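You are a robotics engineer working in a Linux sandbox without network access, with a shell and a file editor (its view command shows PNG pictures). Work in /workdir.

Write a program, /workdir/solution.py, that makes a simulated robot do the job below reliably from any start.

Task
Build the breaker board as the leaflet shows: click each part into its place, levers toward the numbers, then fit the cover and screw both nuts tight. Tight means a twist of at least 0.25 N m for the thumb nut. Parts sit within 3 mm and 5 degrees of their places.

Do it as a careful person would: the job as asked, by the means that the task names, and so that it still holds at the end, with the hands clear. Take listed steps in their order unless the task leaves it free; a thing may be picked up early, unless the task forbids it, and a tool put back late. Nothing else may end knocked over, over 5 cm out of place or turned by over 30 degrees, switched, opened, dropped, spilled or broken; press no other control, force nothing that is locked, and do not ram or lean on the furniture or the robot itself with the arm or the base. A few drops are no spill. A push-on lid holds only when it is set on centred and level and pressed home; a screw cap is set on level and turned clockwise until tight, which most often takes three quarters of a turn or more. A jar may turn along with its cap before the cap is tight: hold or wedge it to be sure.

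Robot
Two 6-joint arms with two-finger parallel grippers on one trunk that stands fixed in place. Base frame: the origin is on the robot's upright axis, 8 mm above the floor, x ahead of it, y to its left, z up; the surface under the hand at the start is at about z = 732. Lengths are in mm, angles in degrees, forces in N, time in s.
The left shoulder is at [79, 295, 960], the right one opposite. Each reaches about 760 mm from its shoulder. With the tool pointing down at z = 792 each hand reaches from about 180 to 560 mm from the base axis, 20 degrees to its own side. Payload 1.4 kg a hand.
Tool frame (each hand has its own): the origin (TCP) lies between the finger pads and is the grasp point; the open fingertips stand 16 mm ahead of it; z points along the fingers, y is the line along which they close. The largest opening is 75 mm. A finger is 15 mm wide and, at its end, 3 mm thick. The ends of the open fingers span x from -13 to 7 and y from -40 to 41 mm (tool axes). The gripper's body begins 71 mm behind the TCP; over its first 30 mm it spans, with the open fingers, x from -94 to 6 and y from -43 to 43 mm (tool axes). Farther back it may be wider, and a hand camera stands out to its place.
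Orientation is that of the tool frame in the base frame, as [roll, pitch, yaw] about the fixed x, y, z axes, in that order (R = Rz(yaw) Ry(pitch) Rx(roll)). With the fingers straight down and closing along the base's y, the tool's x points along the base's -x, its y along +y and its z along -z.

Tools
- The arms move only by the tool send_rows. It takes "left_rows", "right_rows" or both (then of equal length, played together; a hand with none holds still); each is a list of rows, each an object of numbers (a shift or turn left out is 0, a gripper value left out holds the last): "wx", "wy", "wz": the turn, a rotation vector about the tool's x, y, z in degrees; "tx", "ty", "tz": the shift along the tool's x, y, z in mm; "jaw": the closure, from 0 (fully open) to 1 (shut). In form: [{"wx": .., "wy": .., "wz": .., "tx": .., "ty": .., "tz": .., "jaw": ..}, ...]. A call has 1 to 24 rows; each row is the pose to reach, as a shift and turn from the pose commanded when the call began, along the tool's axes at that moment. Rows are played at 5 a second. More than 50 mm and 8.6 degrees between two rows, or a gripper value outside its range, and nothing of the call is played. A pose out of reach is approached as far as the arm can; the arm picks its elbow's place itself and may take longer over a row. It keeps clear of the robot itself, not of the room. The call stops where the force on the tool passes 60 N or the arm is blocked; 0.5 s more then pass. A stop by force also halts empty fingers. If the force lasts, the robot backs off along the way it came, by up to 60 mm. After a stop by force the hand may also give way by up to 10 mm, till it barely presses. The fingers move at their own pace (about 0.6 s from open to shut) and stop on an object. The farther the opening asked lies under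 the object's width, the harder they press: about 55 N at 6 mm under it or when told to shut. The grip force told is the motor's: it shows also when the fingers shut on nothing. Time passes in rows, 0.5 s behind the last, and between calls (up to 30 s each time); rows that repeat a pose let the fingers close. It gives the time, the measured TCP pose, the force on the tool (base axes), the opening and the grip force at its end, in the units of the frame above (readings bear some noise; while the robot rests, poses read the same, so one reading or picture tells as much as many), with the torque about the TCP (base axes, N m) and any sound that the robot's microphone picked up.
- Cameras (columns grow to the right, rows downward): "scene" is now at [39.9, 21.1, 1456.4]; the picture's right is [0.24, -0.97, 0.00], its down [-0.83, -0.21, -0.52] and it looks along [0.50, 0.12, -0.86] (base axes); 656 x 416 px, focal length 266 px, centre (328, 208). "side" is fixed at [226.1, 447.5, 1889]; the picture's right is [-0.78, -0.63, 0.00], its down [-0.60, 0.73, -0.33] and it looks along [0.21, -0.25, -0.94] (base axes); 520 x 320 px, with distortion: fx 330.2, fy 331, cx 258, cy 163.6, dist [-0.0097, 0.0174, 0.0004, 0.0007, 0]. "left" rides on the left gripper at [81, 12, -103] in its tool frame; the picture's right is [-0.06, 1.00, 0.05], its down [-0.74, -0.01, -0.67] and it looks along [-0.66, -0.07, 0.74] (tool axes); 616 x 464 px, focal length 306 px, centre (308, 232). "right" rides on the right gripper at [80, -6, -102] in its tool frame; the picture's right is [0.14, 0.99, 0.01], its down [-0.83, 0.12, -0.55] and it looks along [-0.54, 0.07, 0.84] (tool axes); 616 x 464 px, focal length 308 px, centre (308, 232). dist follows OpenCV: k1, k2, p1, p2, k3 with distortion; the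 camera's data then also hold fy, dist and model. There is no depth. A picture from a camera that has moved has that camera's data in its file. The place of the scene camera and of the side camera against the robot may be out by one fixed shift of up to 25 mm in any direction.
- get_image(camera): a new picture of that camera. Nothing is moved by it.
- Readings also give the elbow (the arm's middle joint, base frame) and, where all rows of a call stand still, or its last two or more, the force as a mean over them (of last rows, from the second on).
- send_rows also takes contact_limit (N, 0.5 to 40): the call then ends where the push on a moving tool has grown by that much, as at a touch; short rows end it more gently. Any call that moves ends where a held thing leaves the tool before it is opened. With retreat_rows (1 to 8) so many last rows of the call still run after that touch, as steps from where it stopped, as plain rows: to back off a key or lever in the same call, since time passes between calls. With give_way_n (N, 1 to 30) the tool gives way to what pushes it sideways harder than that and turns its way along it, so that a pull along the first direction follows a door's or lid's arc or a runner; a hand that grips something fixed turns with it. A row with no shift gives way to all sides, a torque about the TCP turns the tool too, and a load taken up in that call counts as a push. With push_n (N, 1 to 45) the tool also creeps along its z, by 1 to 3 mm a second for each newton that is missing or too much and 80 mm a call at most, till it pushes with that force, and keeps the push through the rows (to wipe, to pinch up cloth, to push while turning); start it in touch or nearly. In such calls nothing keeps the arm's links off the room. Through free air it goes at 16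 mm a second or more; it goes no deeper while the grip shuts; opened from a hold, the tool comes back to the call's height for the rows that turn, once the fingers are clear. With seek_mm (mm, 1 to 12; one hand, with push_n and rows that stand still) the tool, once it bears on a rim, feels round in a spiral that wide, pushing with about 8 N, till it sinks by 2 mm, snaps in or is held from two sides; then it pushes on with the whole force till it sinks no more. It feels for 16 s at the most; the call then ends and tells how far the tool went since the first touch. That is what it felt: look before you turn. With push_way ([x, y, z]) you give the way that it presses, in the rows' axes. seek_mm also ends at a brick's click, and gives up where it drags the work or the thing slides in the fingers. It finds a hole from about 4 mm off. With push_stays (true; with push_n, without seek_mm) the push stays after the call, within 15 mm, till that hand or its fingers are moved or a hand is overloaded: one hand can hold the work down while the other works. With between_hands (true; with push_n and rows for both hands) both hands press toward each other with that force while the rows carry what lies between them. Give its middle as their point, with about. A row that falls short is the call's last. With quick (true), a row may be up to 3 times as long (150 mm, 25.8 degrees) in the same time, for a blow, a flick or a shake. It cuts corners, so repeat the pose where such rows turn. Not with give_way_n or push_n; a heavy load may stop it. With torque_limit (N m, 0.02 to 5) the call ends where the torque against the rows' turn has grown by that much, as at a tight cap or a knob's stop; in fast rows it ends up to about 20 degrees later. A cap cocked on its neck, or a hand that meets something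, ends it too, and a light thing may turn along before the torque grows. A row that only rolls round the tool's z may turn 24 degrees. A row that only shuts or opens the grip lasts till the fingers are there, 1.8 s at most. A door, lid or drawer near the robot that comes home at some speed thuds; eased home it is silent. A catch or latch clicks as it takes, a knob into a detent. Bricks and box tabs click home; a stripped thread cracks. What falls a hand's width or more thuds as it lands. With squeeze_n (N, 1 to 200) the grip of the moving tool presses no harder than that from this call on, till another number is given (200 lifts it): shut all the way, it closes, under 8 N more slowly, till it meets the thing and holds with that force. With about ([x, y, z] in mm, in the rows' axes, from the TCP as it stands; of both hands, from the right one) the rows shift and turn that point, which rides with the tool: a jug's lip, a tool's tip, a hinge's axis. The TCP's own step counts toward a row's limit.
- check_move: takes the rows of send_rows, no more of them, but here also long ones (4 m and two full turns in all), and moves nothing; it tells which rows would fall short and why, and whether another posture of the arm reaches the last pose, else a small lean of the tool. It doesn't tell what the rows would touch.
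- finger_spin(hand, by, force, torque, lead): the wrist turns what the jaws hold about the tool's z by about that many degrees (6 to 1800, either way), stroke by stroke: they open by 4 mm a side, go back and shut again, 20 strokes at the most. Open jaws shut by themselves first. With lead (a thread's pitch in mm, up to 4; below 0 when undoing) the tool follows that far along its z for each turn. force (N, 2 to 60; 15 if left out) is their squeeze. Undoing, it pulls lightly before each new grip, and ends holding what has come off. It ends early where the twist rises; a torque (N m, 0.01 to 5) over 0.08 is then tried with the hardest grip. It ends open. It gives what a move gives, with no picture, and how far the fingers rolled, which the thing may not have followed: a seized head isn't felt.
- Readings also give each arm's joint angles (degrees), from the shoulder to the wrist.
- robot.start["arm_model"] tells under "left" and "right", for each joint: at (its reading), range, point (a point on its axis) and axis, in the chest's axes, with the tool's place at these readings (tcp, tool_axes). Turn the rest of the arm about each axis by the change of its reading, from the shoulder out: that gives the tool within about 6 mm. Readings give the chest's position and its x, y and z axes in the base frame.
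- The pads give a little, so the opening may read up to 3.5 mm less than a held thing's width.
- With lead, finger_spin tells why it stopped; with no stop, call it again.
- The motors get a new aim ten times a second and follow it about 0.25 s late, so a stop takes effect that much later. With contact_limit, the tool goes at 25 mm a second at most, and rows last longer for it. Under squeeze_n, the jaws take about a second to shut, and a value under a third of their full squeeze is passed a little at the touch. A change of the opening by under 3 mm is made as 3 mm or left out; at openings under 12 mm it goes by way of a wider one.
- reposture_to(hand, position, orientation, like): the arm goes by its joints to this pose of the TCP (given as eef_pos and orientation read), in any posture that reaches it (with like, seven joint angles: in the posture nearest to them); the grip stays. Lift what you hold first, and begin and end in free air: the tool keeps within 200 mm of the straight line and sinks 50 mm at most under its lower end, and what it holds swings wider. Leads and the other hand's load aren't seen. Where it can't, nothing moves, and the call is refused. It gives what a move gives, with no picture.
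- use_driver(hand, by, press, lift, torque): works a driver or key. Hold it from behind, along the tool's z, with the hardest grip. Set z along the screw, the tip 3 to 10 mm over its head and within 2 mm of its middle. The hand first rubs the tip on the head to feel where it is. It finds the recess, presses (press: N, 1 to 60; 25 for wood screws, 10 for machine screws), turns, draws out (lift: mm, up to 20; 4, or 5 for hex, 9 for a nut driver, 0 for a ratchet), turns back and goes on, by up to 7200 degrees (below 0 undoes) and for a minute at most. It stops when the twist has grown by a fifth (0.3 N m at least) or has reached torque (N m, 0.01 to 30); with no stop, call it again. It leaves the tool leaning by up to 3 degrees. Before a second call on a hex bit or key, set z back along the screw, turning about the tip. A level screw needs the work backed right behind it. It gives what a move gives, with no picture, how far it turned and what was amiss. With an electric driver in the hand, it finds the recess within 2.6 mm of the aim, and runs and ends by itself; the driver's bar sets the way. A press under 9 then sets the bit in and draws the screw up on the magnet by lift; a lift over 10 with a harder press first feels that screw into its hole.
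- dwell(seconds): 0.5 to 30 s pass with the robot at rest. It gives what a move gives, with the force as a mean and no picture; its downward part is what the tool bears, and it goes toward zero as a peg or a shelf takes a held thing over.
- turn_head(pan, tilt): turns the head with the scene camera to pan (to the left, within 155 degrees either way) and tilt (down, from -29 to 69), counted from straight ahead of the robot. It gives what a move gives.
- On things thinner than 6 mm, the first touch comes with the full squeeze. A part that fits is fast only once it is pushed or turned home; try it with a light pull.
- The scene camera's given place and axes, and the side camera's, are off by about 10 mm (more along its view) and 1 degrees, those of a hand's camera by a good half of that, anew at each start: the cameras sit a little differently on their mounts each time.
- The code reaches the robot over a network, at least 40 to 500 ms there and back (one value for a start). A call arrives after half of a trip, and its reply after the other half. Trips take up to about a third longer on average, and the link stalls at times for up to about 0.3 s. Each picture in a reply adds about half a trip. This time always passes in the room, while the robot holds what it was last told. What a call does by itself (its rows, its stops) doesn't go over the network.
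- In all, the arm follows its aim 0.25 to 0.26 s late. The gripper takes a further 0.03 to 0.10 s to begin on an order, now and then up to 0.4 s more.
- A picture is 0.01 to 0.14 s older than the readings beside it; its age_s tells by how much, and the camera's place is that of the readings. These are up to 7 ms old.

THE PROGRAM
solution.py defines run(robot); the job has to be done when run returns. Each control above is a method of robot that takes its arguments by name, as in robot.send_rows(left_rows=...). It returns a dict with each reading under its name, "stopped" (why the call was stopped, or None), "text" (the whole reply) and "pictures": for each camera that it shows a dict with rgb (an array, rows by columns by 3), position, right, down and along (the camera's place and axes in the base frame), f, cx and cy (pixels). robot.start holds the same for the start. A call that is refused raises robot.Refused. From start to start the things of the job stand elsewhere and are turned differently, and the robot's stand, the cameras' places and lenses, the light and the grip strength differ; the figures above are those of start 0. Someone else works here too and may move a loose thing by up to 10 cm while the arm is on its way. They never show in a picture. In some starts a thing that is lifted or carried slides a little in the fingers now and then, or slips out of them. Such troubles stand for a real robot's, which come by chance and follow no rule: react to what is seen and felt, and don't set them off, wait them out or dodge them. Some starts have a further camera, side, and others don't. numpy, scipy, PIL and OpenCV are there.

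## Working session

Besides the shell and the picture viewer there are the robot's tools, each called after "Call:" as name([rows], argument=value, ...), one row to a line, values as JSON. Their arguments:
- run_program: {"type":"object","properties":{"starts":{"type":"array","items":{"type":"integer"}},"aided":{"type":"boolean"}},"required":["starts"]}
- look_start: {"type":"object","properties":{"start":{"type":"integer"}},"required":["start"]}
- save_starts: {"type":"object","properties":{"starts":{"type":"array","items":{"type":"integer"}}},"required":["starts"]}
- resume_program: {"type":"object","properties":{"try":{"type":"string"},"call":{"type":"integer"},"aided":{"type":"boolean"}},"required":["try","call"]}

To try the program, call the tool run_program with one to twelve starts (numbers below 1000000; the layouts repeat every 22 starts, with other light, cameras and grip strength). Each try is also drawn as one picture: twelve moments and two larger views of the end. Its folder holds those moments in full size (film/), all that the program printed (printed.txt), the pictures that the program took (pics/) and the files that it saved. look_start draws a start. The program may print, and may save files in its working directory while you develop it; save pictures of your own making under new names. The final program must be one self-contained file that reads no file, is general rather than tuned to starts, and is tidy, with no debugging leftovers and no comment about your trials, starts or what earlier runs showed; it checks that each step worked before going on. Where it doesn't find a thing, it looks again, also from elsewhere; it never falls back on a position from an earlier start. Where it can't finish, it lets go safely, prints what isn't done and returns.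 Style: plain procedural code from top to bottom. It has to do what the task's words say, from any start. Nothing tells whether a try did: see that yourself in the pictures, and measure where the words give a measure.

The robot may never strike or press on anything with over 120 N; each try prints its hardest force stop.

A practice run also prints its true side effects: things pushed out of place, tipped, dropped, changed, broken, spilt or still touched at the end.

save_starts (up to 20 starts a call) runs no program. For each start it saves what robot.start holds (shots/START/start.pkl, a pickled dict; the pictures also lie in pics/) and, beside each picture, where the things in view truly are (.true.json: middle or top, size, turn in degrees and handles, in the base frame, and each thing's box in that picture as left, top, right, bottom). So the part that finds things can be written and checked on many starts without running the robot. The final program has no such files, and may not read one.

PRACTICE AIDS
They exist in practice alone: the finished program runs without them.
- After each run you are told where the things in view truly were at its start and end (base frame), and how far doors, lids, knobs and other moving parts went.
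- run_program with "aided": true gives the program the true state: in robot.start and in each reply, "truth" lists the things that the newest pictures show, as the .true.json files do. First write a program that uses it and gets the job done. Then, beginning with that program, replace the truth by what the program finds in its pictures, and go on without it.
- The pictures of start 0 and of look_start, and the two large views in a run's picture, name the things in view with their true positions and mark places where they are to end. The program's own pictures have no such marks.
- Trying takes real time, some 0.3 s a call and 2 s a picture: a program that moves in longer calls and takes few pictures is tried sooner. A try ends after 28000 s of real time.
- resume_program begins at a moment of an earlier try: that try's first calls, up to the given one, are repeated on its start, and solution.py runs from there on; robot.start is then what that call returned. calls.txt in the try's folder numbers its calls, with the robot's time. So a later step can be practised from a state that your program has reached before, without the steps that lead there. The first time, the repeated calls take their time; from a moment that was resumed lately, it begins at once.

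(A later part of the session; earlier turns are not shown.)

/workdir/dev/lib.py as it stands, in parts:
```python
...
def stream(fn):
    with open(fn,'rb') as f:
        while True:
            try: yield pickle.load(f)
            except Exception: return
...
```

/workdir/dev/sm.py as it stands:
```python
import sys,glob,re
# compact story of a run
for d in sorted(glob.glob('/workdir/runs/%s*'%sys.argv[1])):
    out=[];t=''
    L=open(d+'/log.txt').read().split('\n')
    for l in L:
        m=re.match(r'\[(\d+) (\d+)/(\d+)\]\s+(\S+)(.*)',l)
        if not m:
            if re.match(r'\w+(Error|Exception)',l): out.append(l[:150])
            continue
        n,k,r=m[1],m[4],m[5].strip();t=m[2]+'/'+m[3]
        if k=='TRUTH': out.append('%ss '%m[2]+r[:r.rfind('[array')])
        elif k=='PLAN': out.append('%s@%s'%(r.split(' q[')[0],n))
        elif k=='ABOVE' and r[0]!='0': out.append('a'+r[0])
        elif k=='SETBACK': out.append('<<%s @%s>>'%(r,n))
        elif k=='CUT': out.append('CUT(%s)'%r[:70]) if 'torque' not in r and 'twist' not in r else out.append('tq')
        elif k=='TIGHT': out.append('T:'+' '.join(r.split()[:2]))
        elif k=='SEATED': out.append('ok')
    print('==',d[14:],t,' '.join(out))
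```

Call:
run_program(starts=[7,10], aided=true)

```text
start 7: the program ran to its end; ended at 2813 s after 2233 calls; force stops 0; side effects: none; picture: runs/026_start7/film.png
truly, at the start (base frame, mm): breaker board back plate middle [512.0, -3.0, 776.0], turned -82.0 degrees; breaker board cover middle [664.0, 334.0, 775.0], turned 155.0 degrees; main switch middle [348.0, 333.0, 761.0], turned -29.0 degrees; earth leakage unit middle [369.0, -245.0, 761.0], turned 75.0 degrees; surge arrester middle [535.0, -294.0, 777.0], turned -119.0 degrees; stove circuit breaker middle [545.0, 170.0, 777.0], turned -90.0 degrees; geyser circuit breaker middle [253.0, -412.0, 777.0], turned -82.0 degrees; plug circuit breaker middle [493.0, -447.0, 777.0], turned -77.0 degrees; plug circuit breaker middle [560.0, -255.0, 777.0], turned 80.0 degrees; light circuit breaker middle [513.0, 247.0, 777.0], turned 77.0 degrees; light circuit breaker middle [562.0, -368.0, 777.0], turned -85.0 degrees; blanking module middle [341.0, 57.0, 751.0], turned 18.0 degrees; neutral bar middle [339.0, -33.0, 749.0], turned 9.0 degrees; earth bar middle [219.0, -17.0, 749.0], turned 83.0 degrees; thumb nut middle [449.0, -514.0, 750.0], turned 116.0 degrees; thumb nut middle [611.0, 187.0, 750.0], turned -104.0 degrees
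truly, at the end (base frame, mm): breaker board back plate middle [334.0, 12.0, 776.0], turned -97.0 degrees; breaker board cover middle [664.0, 334.0, 775.0], turned 155.0 degrees; main switch middle [348.0, 333.0, 761.0], turned -29.0 degrees; earth leakage unit middle [369.0, -245.0, 761.0], turned 75.0 degrees; surge arrester middle [326.0, 41.0, 784.0], turned -98.0 degrees; stove circuit breaker middle [324.0, 22.0, 784.0], turned -98.0 degrees; geyser circuit breaker middle [322.0, 4.0, 784.0], turned -97.0 degrees; plug circuit breaker middle [493.0, -447.0, 777.0], turned -77.0 degrees; plug circuit breaker middle [319.0, -14.0, 784.0], turned -97.0 degrees; light circuit breaker middle [513.0, 247.0, 777.0], turned 77.0 degrees; light circuit breaker middle [562.0, -368.0, 777.0], turned -85.0 degrees; blanking module middle [384.0, -373.0, 751.0], turned -101.0 degrees; neutral bar middle [275.0, -308.0, 749.0], turned -43.0 degrees; earth bar middle [453.0, -239.0, 749.0], turned 81.0 degrees; thumb nut middle [449.0, -514.0, 750.0], turned 116.0 degrees; thumb nut middle [611.0, 187.0, 750.0], turned -104.0 degrees

start 10: the program ran to its end; ended at 1595 s after 1249 calls; force stops 0; side effects: none; picture: runs/026_start10/film.png
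truly, at the start (base frame, mm): breaker board back plate middle [591.0, -31.0, 769.0], turned 82.0 degrees; breaker board cover middle [701.0, 321.0, 767.0], turned -98.0 degrees; main switch middle [450.0, 315.0, 752.0], turned -53.0 degrees; earth leakage unit middle [354.0, -299.0, 752.0], turned -80.0 degrees; surge arrester middle [381.0, -473.0, 770.0], turned -99.0 degrees; stove circuit breaker middle [479.0, -358.0, 770.0], turned 65.0 degrees; geyser circuit breaker middle [653.0, -311.0, 770.0], turned -121.0 degrees; plug circuit breaker middle [643.0, -246.0, 770.0], turned 73.0 degrees; plug circuit breaker middle [505.0, -443.0, 770.0], turned 77.0 degrees; light circuit breaker middle [566.0, 321.0, 770.0], turned -126.0 degrees; light circuit breaker middle [503.0, 221.0, 770.0], turned 82.0 degrees; blanking module middle [497.0, 521.0, 742.0], turned -53.0 degrees; neutral bar middle [348.0, -94.0, 739.0], turned 168.0 degrees; earth bar middle [738.0, -383.0, 739.0], turned -120.0 degrees; thumb nut middle [417.0, 180.0, 741.0], turned -3.0 degrees; thumb nut middle [481.0, -212.0, 741.0], turned -35.0 degrees
truly, at the end (base frame, mm): breaker board back plate middle [384.0, -30.0, 769.0], turned 88.0 degrees; breaker board cover middle [701.0, 321.0, 767.0], turned -98.0 degrees; main switch middle [450.0, 315.0, 752.0], turned -53.0 degrees; earth leakage unit middle [354.0, -299.0, 752.0], turned -80.0 degrees; surge arrester middle [395.0, -60.0, 778.0], turned 88.0 degrees; stove circuit breaker middle [396.0, -40.0, 778.0], turned 88.0 degrees; geyser circuit breaker middle [396.0, -20.0, 778.0], turned 88.0 degrees; plug circuit breaker middle [397.0, 0.0, 778.0], turned 88.0 degrees; plug circuit breaker middle [398.0, 20.0, 778.0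], turned 88.0 degrees; light circuit breaker middle [566.0, 321.0, 770.0], turned -126.0 degrees; light circuit breaker middle [503.0, 221.0, 770.0], turned 82.0 degrees; blanking module middle [497.0, 521.0, 742.0], turned -53.0 degrees; neutral bar middle [529.0, -296.0, 739.0], turned -79.0 degrees; earth bar middle [738.0, -383.0, 739.0], turned -120.0 degrees; thumb nut middle [417.0, 180.0, 741.0], turned -3.0 degrees; thumb nut middle [398.0, -401.0, 741.0], turned 114.0 degrees
```

```bash
cd /workdir; python3 dev/sm.py 026; cat > dev/tr.py <<'E'
exec(open('/workdir/dev/lib.py').read())
for d in sorted(glob.glob('/workdir/runs/%s*'%sys.argv[1])):
    k=None
    for R in stream(d+'/trials.pkl'):
        if k!=(R['kind'],R['hand']): k=(R['kind'],R['hand']);print(d[-7:],k,R['arc'][:2],R['pic'])
        print('%2d %5.1f %5.1f r%.1f c%d'%(R['lean'],R['px'],R['py'],R['above'][5],R['calls']),' '.join('%s(%.1f %.1f %.1f)'%(n[:2],*m[:3]) for n,m in R['seq']))
E
python3 dev/tr.py 026_start10
```

```text
== 026_start10 1575/1738 105s err 8.6 max 13.6 scale 1.003/1.007 z 733.8/733 []  neul>r0:23@49 nut>r23:10@75 sura!r15:1@139 ok stob!r15:3@334 ok gey >r45:16@481 gey !r15:3@509 ok plur!r15:5@711 CUT(right joints allow a turn about the tool's z of: [50.0, -20.0] | stopp) <<a move was cut short @727>> plur>r45:14@737 plur!r23:3@761 ok plur>r30:16@971 plur!r22:3@1000 ok
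== 026_start7 2794/3396 29s err 10.6 max 14.6 scale 0.929/0.923 z 742.2/743 []  blan>r23:24@21 <<the blanking module isn't where it was @25>> blan>r23:26@36 neul>r0:22@64 earb~r24:3@88 earb>r0:24@102 sura!r22:3@161 ok stob!l30:12@376 <<the stove breaker can't be made out in the fingers @432>> stob!l15:2@449 ok gey >r8:10@655 gey !r15:3@684 ok plur!r8:7@1057 <<no @1795>> plur!r15:2@1813 ok
start10 ('surge arrester', 'right') [ 0.34 -0.4 ] 54
 0   0.7   0.8 r0.2 c7 do(0.1 1.8 5.7) pu(0.8 0.7 1.7)
 0   0.3  -0.1 r0.1 c8 do(0.1 0.6 7.3) pu(0.4 0.6 2.3)
 0  -0.8   0.4 r-0.0 c6 do(0.0 1.3 7.0) pu(0.5 0.7 2.0)
 4  -0.7  -0.9 r0.1 c8 do(0.0 0.1 5.6) pu(0.4 0.6 3.0)
 4  -1.2   1.7 r-0.0 c9 do(0.2 1.6 7.2) pu(0.7 0.7 2.7)
 4   0.1  -0.3 r-0.0 c5 do(0.3 0.8 5.2)
 0   0.5   1.4 r-0.0 c3 do(0.3 1.8 6.8) pu(0.8 0.6 1.8)
 0   0.3   1.7 r-0.1 c4 do(0.2 2.5 6.9) pu(0.6 2.2 6.1) sl(0.9 -0.7 3.9)
 0   0.1   0.4 r0.1 c4 do(-0.0 1.3 7.2) pu(0.5 0.7 2.1)
 4  -0.2  -0.9 r0.1 c4 do(-0.0 -0.3 6.4) pu(0.1 0.7 2.5)
 4  -0.5  -0.9 r0.1 c11 do(-0.0 0.5 4.7)
 4   1.0  -1.8 r0.0 c1 do(2.2 -4.1 13.6) pu(2.3 -4.2 13.7) se(11.9 -15.6 12.1)
 0   0.4   1.0 r-0.2 c3 do(0.3 1.6 5.6) pu(0.8 0.6 1.7)
start10 ('stove breaker', 'right') [ 0.34 -0.37] 118
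 0  -1.0   1.3 r0.2 c4 do(-0.6 1.4 7.0) pu(-0.3 0.5 1.9)
 0   0.6  -1.2 r0.0 c7 do(-0.3 -0.3 7.2) pu(-0.7 0.6 2.1)
 0   0.3  -1.0 r-0.1 c4 do(-0.8 0.7 4.9)
 4   0.5  -0.1 r0.0 c4 do(1.7 -2.1 13.6) pu(1.6 -2.0 13.7)
 4  -0.7  -1.2 r-0.0 c5 do(-1.0 -0.4 6.5) pu(-0.4 0.6 2.8)
 4   0.3  -0.2 r0.0 c5 do(1.5 -2.1 13.4) pu(1.6 -2.1 13.4) se(9.5 -2.0 11.3)
 0  -0.5   0.4 r-0.1 c8 do(-0.7 0.2 7.7) pu(-0.6 0.5 2.2)
 0  -0.2   1.1 r-0.1 c8 do(-0.8 1.6 7.4) pu(-0.4 0.6 2.1)
 0  -0.9  -0.9 r0.3 c8 do(-1.1 -1.3 11.2) pu(-1.5 -1.0 11.1) se(0.3 -0.1 1.2)
start10 ('geyser breaker', 'right') [ 0.35 -0.35] 173
 0   0.6   0.2 r-0.1 c3 do(-0.1 1.2 5.5)
 0  -0.2  -0.6 r-0.0 c4 do(-0.6 0.6 4.7)
 0  -0.4   1.1 r-0.0 c7 do(-0.9 1.1 7.2) pu(-0.5 0.5 1.9)
 4  -0.9   1.6 r0.0 c4 do(-0.8 1.8 8.4) pu(-0.5 0.7 2.5)
 4  -1.0   1.5 r-0.1 c4 do(-0.9 2.1 7.7) pu(-0.4 0.7 2.9)
 4   0.3   1.5 r0.1 c14 do(1.4 -0.4 13.8) pu(1.6 -0.5 14.0) se(9.9 -5.2 11.5)
 0   0.4  -1.0 r0.0 c12 do(-0.6 -0.9 7.3) pu(-0.7 0.4 2.3)
 0   0.0   0.7 r0.2 c5 do(-0.7 1.3 6.6) pu(-0.5 0.6 2.0)
 0   0.5   0.3 r-0.0 c1 do(1.0 -0.8 11.6) pu(0.9 -0.7 11.6) se(7.7 -6.6 11.7)
 4  -0.4   0.6 r0.2 c4 do(0.9 -1.1 13.6) pu(0.9 -1.1 13.7)
 4  -1.2   0.9 r0.0 c3 do(-0.8 1.2 6.5) pu(-0.3 0.9 2.7)
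 4  -0.2   0.3 r-0.0 c16 do(-0.5 0.2 8.9) pu(-0.5 0.5 2.9)
 0   0.0   0.4 r-0.1 c4 do(-0.7 0.5 7.9) pu(-0.7 0.6 2.4)
start10 ('plug breaker', 'right') [ 0.34 -0.33] 250
 0  -0.6   0.9 r0.1 c6 do(-0.7 1.0 7.8) pu(-0.4 0.5 2.1)
 0  -0.1   0.0 r-0.1 c4 do(-0.4 -0.1 8.8) pu(-0.4 0.5 2.4)
 0   0.2   1.2 r0.0 c6 do(-0.4 2.1 6.5) pu(-0.3 0.7 2.2)
 4   0.5   0.6 r0.0 c14 do(2.1 -1.5 13.8) pu(2.1 -1.5 13.9)
 4   0.9  -0.5 r0.1 c1 do(-0.1 0.6 3.5)
 4  -0.2   1.5 r0.2 c4 do(-0.5 1.3 6.0) pu(-0.4 0.8 3.1)
 0  -0.3   0.7 r0.0 c4 do(-0.6 0.9 7.6) pu(-0.6 0.6 2.2)
 0   0.2   1.6 r0.1 c6 do(-0.4 1.7 6.0) pu(-0.3 0.7 2.2)
 0  -0.1   0.0 r-0.0 c7 do(-0.6 0.8 6.6) pu(-0.6 0.6 2.2)
 4  -0.8  -0.7 r-0.0 c10 do(-0.2 0.7 3.4)
 4  -0.1   1.2 r0.0 c13 do(-0.3 1.5 6.4) pu(-0.2 0.9 2.8)
 4   1.3  -0.3 r0.1 c10 do(2.4 -2.0 13.6) pu(2.2 -2.0 13.6) se(14.1 -10.3 12.0)
 0  -0.7  -0.1 r-0.0 c9 do(-0.3 -0.8 7.1) pu(-0.6 0.1 2.2)
 0   0.1  -0.4 r-0.1 c6 do(-0.9 0.7 4.4)
 0  -0.1  -0.7 r0.1 c3 do(-1.3 0.7 3.8)
 0   0.6   1.0 r-0.1 c12 do(-0.6 1.7 5.6) pu(-0.3 0.6 2.2)
 4  -1.0  -0.1 r0.1 c3 do(0.5 -2.1 14.2) pu(0.8 -2.0 14.3)
 4  -0.8  -0.6 r-0.0 c10 do(-1.1 0.8 3.9)
 4   0.1  -1.0 r-0.0 c6 do(1.6 -2.9 14.3) pu(1.4 -2.7 14.3) se(13.7 -15.9 13.2)
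 0   0.9  -1.2 r-0.1 c15 do(0.7 -2.1 11.4) pu(0.5 -2.0 11.3)
 0  -0.3  -0.9 r0.3 c9 do(-0.3 -1.3 9.9) pu(-1.7 0.3 4.1)
 0  -1.0  -1.3 r-0.0 c7 do(-0.9 -1.8 9.8) pu(-1.3 0.4 2.8)
 4  -0.6   1.4 r0.3 c8 do(-0.8 0.9 4.0)
 4  -0.0  -0.1 r0.2 c11 do(-1.0 -0.2 8.9) pu(-1.8 0.7 4.5)
 4  -0.5   0.8 r0.0 c8 do(-0.7 0.8 8.6) pu(-1.1 0.8 3.8)
 0   1.0  -0.2 r0.0 c6 do(1.8 -1.4 12.3) pu(1.4 -1.2 12.0)
 0   0.5  -0.1 r0.2 c1 do(1.0 -1.3 11.7) pu(1.0 -1.4 11.7)
 0  -0.1  -0.6 r-0.2 c7 do(-0.3 -0.9 8.9) pu(-1.3 0.7 2.8)
```

```bash
cd /workdir && python3 dev/tr.py 026_start7; grep -e CUT runs/026_start10/log.txt | cut -c1-400
```

```text
_start7 ('surge arrester', 'right') [-0.44  0.22] 53
 0   0.8   0.4 r0.1 c3 do(0.1 -0.2 4.2)
 0  -0.0  -0.7 r-0.1 c18 do(-0.0 -0.9 7.4) pu(-0.2 -0.5 2.0)
 0  -1.2  -0.8 r-0.1 c5 do(-2.1 -0.5 10.7) pu(-1.9 -0.6 10.7) se(-14.9 7.4 12.7)
-4   0.8  -1.4 r0.1 c4 do(0.3 -1.7 6.7) pu(-0.1 -0.6 2.1)
-4  -0.4   1.5 r-0.1 c6 do(-1.5 2.4 12.3) pu(-1.6 2.5 12.4)
-4  -0.2  -1.4 r0.1 c5 do(-2.1 -0.4 12.9) pu(-1.9 -0.6 12.8) se(-15.2 9.3 11.6)
 0  -0.6   1.0 r0.1 c5 do(-1.3 1.4 10.6) pu(-1.4 1.3 10.5)
 0   0.6   1.0 r0.0 c9 do(0.3 0.9 7.4) pu(0.1 0.2 3.0)
 0   0.6   0.2 r-0.1 c6 do(0.2 0.3 9.4) pu(0.3 0.1 6.5) se(-1.1 0.2 2.0)
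-4   0.7  -1.2 r0.1 c8 do(0.2 -1.3 6.0) pu(-0.2 -0.6 2.2)
-4   0.0  -0.3 r0.0 c9 do(-1.5 0.8 12.5) pu(-1.3 0.6 12.5)
-4   0.7  -1.5 r-0.3 c4 do(-0.0 -1.2 9.3) pu(-0.2 -1.3 5.7) se(-0.7 -0.0 2.7)
 0  -0.3  -0.1 r-0.1 c3 do(-0.1 -0.6 7.8) pu(-0.0 -0.9 4.1)
_start7 ('stove breaker', 'left') [0.29 0.43] 123
 0  -1.2   1.2 r-0.1 c8 do(-0.9 2.3 10.3) pu(-0.9 2.3 10.3)
 0   0.5  -1.0 r0.1 c5 do(0.6 -0.7 8.3) pu(0.6 -1.5 5.2)
 0  -0.5  -0.3 r0.0 c7 do(0.2 0.1 4.3)
 0  -1.4  -0.4 r0.1 c1 do(-1.4 0.8 10.5) pu(-1.6 0.6 10.6)
 0   0.9  -0.9 r-0.0 c6 do(-0.1 -1.5 5.8) pu(0.4 -0.5 1.7)
-4  -0.9   1.0 r0.3 c6 do(-0.1 2.7 12.6) pu(-0.4 2.7 12.6)
-4  -0.4   0.4 r-0.1 c20 do(0.0 0.7 8.0) pu(0.3 -0.3 2.9)
-4  -0.4  -0.0 r-0.0 c1 do(-0.2 0.6 8.5) pu(0.1 -0.3 3.3)
 0   0.9  -0.3 r0.2 c10 do(0.3 0.3 8.3) pu(0.1 -0.1 4.2)
 0  -0.1  -1.5 r-0.1 c4 do(0.0 -1.0 7.7) pu(0.4 -0.4 2.1)
 0  -0.7   1.3 r0.1 c17 do(-1.2 2.1 10.6) pu(-1.5 2.0 10.6) se(-0.0 9.3 6.0)
-4  -1.1   1.1 r0.1 c6 do(-0.4 2.8 12.6) pu(-0.6 2.8 12.6)
-4   0.2   1.9 r0.2 c7 do(0.0 2.2 8.3) pu(0.0 -0.5 2.9)
-4  -0.4   0.9 r0.0 c1 do(-0.5 1.7 8.4) pu(-0.1 -0.4 3.0)
 0   0.3  -0.1 r0.1 c5 do(-0.3 0.4 8.9) pu(-0.3 -0.1 4.4)
_start7 ('geyser breaker', 'right') [-0.47  0.26] 218
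 0   1.2   0.0 r-0.1 c5 do(0.1 0.1 3.6)
 0   1.4   0.2 r0.2 c20 do(0.9 0.5 10.2) pu(0.9 0.5 10.1)
 0   0.8   0.0 r-0.0 c20 do(-1.8 2.1 10.7) pu(-1.8 2.1 10.7) se(-0.4 0.2 3.5)
-4   0.9   0.4 r-0.1 c20 do(-1.9 2.6 12.6) pu(-2.0 2.6 12.8)
-4   0.2  -1.2 r-0.0 c8 do(-2.0 0.6 12.7) pu(-2.2 0.8 12.9)
-4   0.2  -0.6 r-0.0 c1 do(-2.1 1.5 12.7) pu(-2.2 1.6 12.8) se(-0.4 -0.4 3.6)
 0   0.8   0.7 r-0.1 c18 do(-2.1 3.1 11.1) pu(-2.0 3.1 11.0)
 0   0.5   1.3 r0.0 c19 do(-2.0 1.8 10.9) pu(-2.0 1.8 10.9)
 0   1.4   0.8 r-0.1 c20 do(-1.9 2.9 14.5) pu(-2.2 3.1 12.2) se(-1.2 4.0 10.1)
-4   0.9   0.9 r0.1 c10 do(-2.0 2.8 12.7) pu(-2.0 2.8 12.8)
-4   0.1  -0.8 r0.1 c13 do(-1.8 0.1 12.7) pu(-1.8 0.0 12.9)
-4   0.8   1.5 r-0.1 c13 do(-2.2 4.1 13.0) pu(-2.2 4.4 12.3) se(-0.5 4.4 6.5)
 0   1.1  -0.0 r-0.0 c19 do(-2.2 0.7 14.8) pu(-2.1 -1.4 12.9)
 0   1.0  -0.8 r-0.0 c20 do(-2.2 1.7 13.5) pu(-2.2 1.8 13.4)
 0   0.9   0.6 r-0.1 c20 do(-2.2 0.9 10.9) pu(-2.1 0.9 10.9) se(-0.6 -0.3 3.0)
_start7 ('plug breaker', 'right') [-0.52  0.25] 314
 0   0.6  -0.9 r0.1 c20 do(-2.2 -1.2 10.6) pu(-2.5 -1.1 10.6)
 0   0.5   1.7 r0.0 c14 do(-1.4 3.4 10.1) pu(-1.9 3.6 10.0)
 0   1.1   0.0 r0.0 c20 do(-2.1 -0.0 10.7) pu(-2.6 0.0 10.6) se(-0.6 -0.9 4.9)
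-4   1.6  -1.6 r0.1 c17 do(-2.2 1.0 12.4) pu(-2.6 1.2 12.4)
-4   0.6  -0.4 r-0.0 c10 do(-2.2 1.6 12.1) pu(-2.5 1.7 12.1)
-4   1.2  -2.5 r0.0 c20 do(-2.4 0.1 14.0) pu(-2.5 0.2 13.4) se(-0.1 0.5 6.6)
 0   1.5   0.7 r0.0 c13 do(-2.3 3.3 10.5) pu(-2.5 3.5 10.4)
 0   1.0  -0.2 r-0.0 c20 do(-2.4 1.8 15.8) pu(-2.3 1.6 15.5)
 0   0.8  -0.6 r-0.0 c18 do(-2.2 0.5 12.8) pu(-2.4 0.5 12.7) se(-0.6 -1.1 5.3)
-4   1.2  -2.2 r-0.0 c20 do(-2.2 0.2 15.9) pu(-2.4 0.4 16.0)
-4   0.8  -1.3 r0.0 c14 do(-2.0 0.8 12.6) pu(-2.4 1.1 12.6)
-4   1.8  -0.9 r0.0 c20 do(-2.2 1.2 12.8) pu(-2.4 1.3 12.8) se(-0.1 0.1 6.7)
 0   1.1  -0.6 r-0.0 c18 do(-2.2 1.7 11.6) pu(-2.4 1.9 11.6)
 0   0.8  -1.1 r-0.0 c20 do(-2.2 1.1 10.8) pu(-2.3 1.1 10.8)
 0   0.9   1.2 r0.1 c20 do(-2.1 2.8 14.6) pu(-2.4 2.6 12.9) se(-0.4 2.0 7.3)
 0   1.2  -0.8 r-0.1 c20 do(-2.1 1.4 12.0) pu(-2.3 1.5 12.1)
 0   2.2  -1.0 r0.1 c20 do(-2.2 0.3 10.7) pu(-2.5 0.3 10.7)
 0   0.5   0.4 r0.1 c20 do(-2.2 2.5 10.2) pu(-2.4 2.6 10.2) se(-0.0 2.0 7.4)
 0   1.8  -0.9 r-0.0 c20 do(-2.0 0.4 10.7) pu(-2.3 0.5 10.8)
 0   1.0  -0.6 r-0.1 c20 do(-2.1 1.0 12.6) pu(-2.4 0.9 10.7)
 0   1.2  -0.5 r-0.0 c20 do(-2.3 2.1 12.1) pu(-2.5 2.6 10.6) se(-0.6 1.6 6.8)
 0   1.0  -0.1 r0.0 c20 do(-2.0 1.9 10.8) pu(-2.2 2.0 10.8)
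 0   0.7  -0.0 r-0.0 c1 do(-2.2 1.8 10.6) pu(-2.3 1.9 10.5)
 0   0.8   0.3 r-0.0 c1 do(-2.2 2.2 11.5) pu(-2.4 2.3 11.1) se(-0.6 1.6 7.1)
 0   1.0   0.0 r-0.0 c1 do(-2.0 1.9 10.8) pu(-2.2 1.9 10.3)
 0   0.2  -0.3 r-0.0 c3 do(-2.0 1.3 13.6) pu(-2.1 1.3 13.9)
 0   0.2  -0.0 r-0.1 c1 do(-1.9 1.4 13.7) pu(-2.3 1.6 13.5) se(-0.6 1.2 6.8)
 0   1.8  -0.8 r-0.0 c20 do(-1.8 1.7 10.8) pu(-2.0 1.8 10.8)
 0   1.1  -0.8 r0.0 c18 do(-2.1 1.4 11.4) pu(-2.3 1.5 11.4)
 0   2.0  -0.0 r0.0 c16 do(-1.9 2.4 11.0) pu(-2.2 2.4 10.6) se(-0.0 1.5 7.3)
 0  -0.1   1.4 r0.0 c9 do(-0.0 1.1 4.2)
 0   0.7   0.2 r0.0 c15 do(0.6 0.6 9.7) pu(0.2 0.5 5.8) sl(-0.9 -1.3 5.8)
 0   1.4  -0.6 r-0.0 c20 do(0.1 -0.5 8.2) pu(-0.4 -0.3 3.1)
-4   1.4  -2.6 r-0.0 c20 do(-2.2 0.5 12.9) pu(-2.3 0.5 12.9)
-4   0.2   0.5 r0.0 c20 do(-2.4 2.8 14.5) pu(-2.4 3.0 13.6)
-4   1.5   0.4 r0.0 c20 do(-2.2 3.2 12.9) pu(-2.2 3.3 12.9) se(-0.6 2.0 5.1)
 0  -0.4   0.1 r-0.0 c10 do(-2.0 1.4 12.4) pu(-2.2 1.3 11.1)
 0   1.1  -1.0 r-0.1 c20 do(-2.3 2.2 15.6) pu(-2.2 2.3 15.6)
 0   1.3   0.3 r-0.0 c19 do(-2.3 2.9 10.6) pu(-2.2 2.9 10.5) se(-0.8 3.0 6.4)
-4   0.6  -0.6 r0.0 c17 do(-2.2 1.6 12.5) pu(-2.4 1.7 12.7)
-4   1.1  -1.1 r-0.0 c14 do(-2.3 2.0 12.6) pu(-2.3 2.1 12.5)
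-4   0.3   1.2 r0.0 c17 do(-2.2 3.7 15.1) pu(-2.2 3.8 14.3) se(-0.5 4.3 5.6)
 0   1.6   0.2 r-0.0 c20 do(-2.1 -0.1 11.6) pu(-2.1 -0.2 11.6)
 0   0.2  -1.2 r-0.1 c20 do(-2.1 0.9 15.4) pu(-2.1 0.9 15.5)
 0   1.4  -1.7 r-0.0 c20 do(-2.1 1.0 11.4) pu(-2.1 1.0 10.8) se(-0.5 0.1 2.7)
[726 974/1028] CUT right joints allow a turn about the tool's z of: [50.0, -20.0] | stopped in row 5 (right hand): the held thing left the tool; the commanded pose is now the measured one
```

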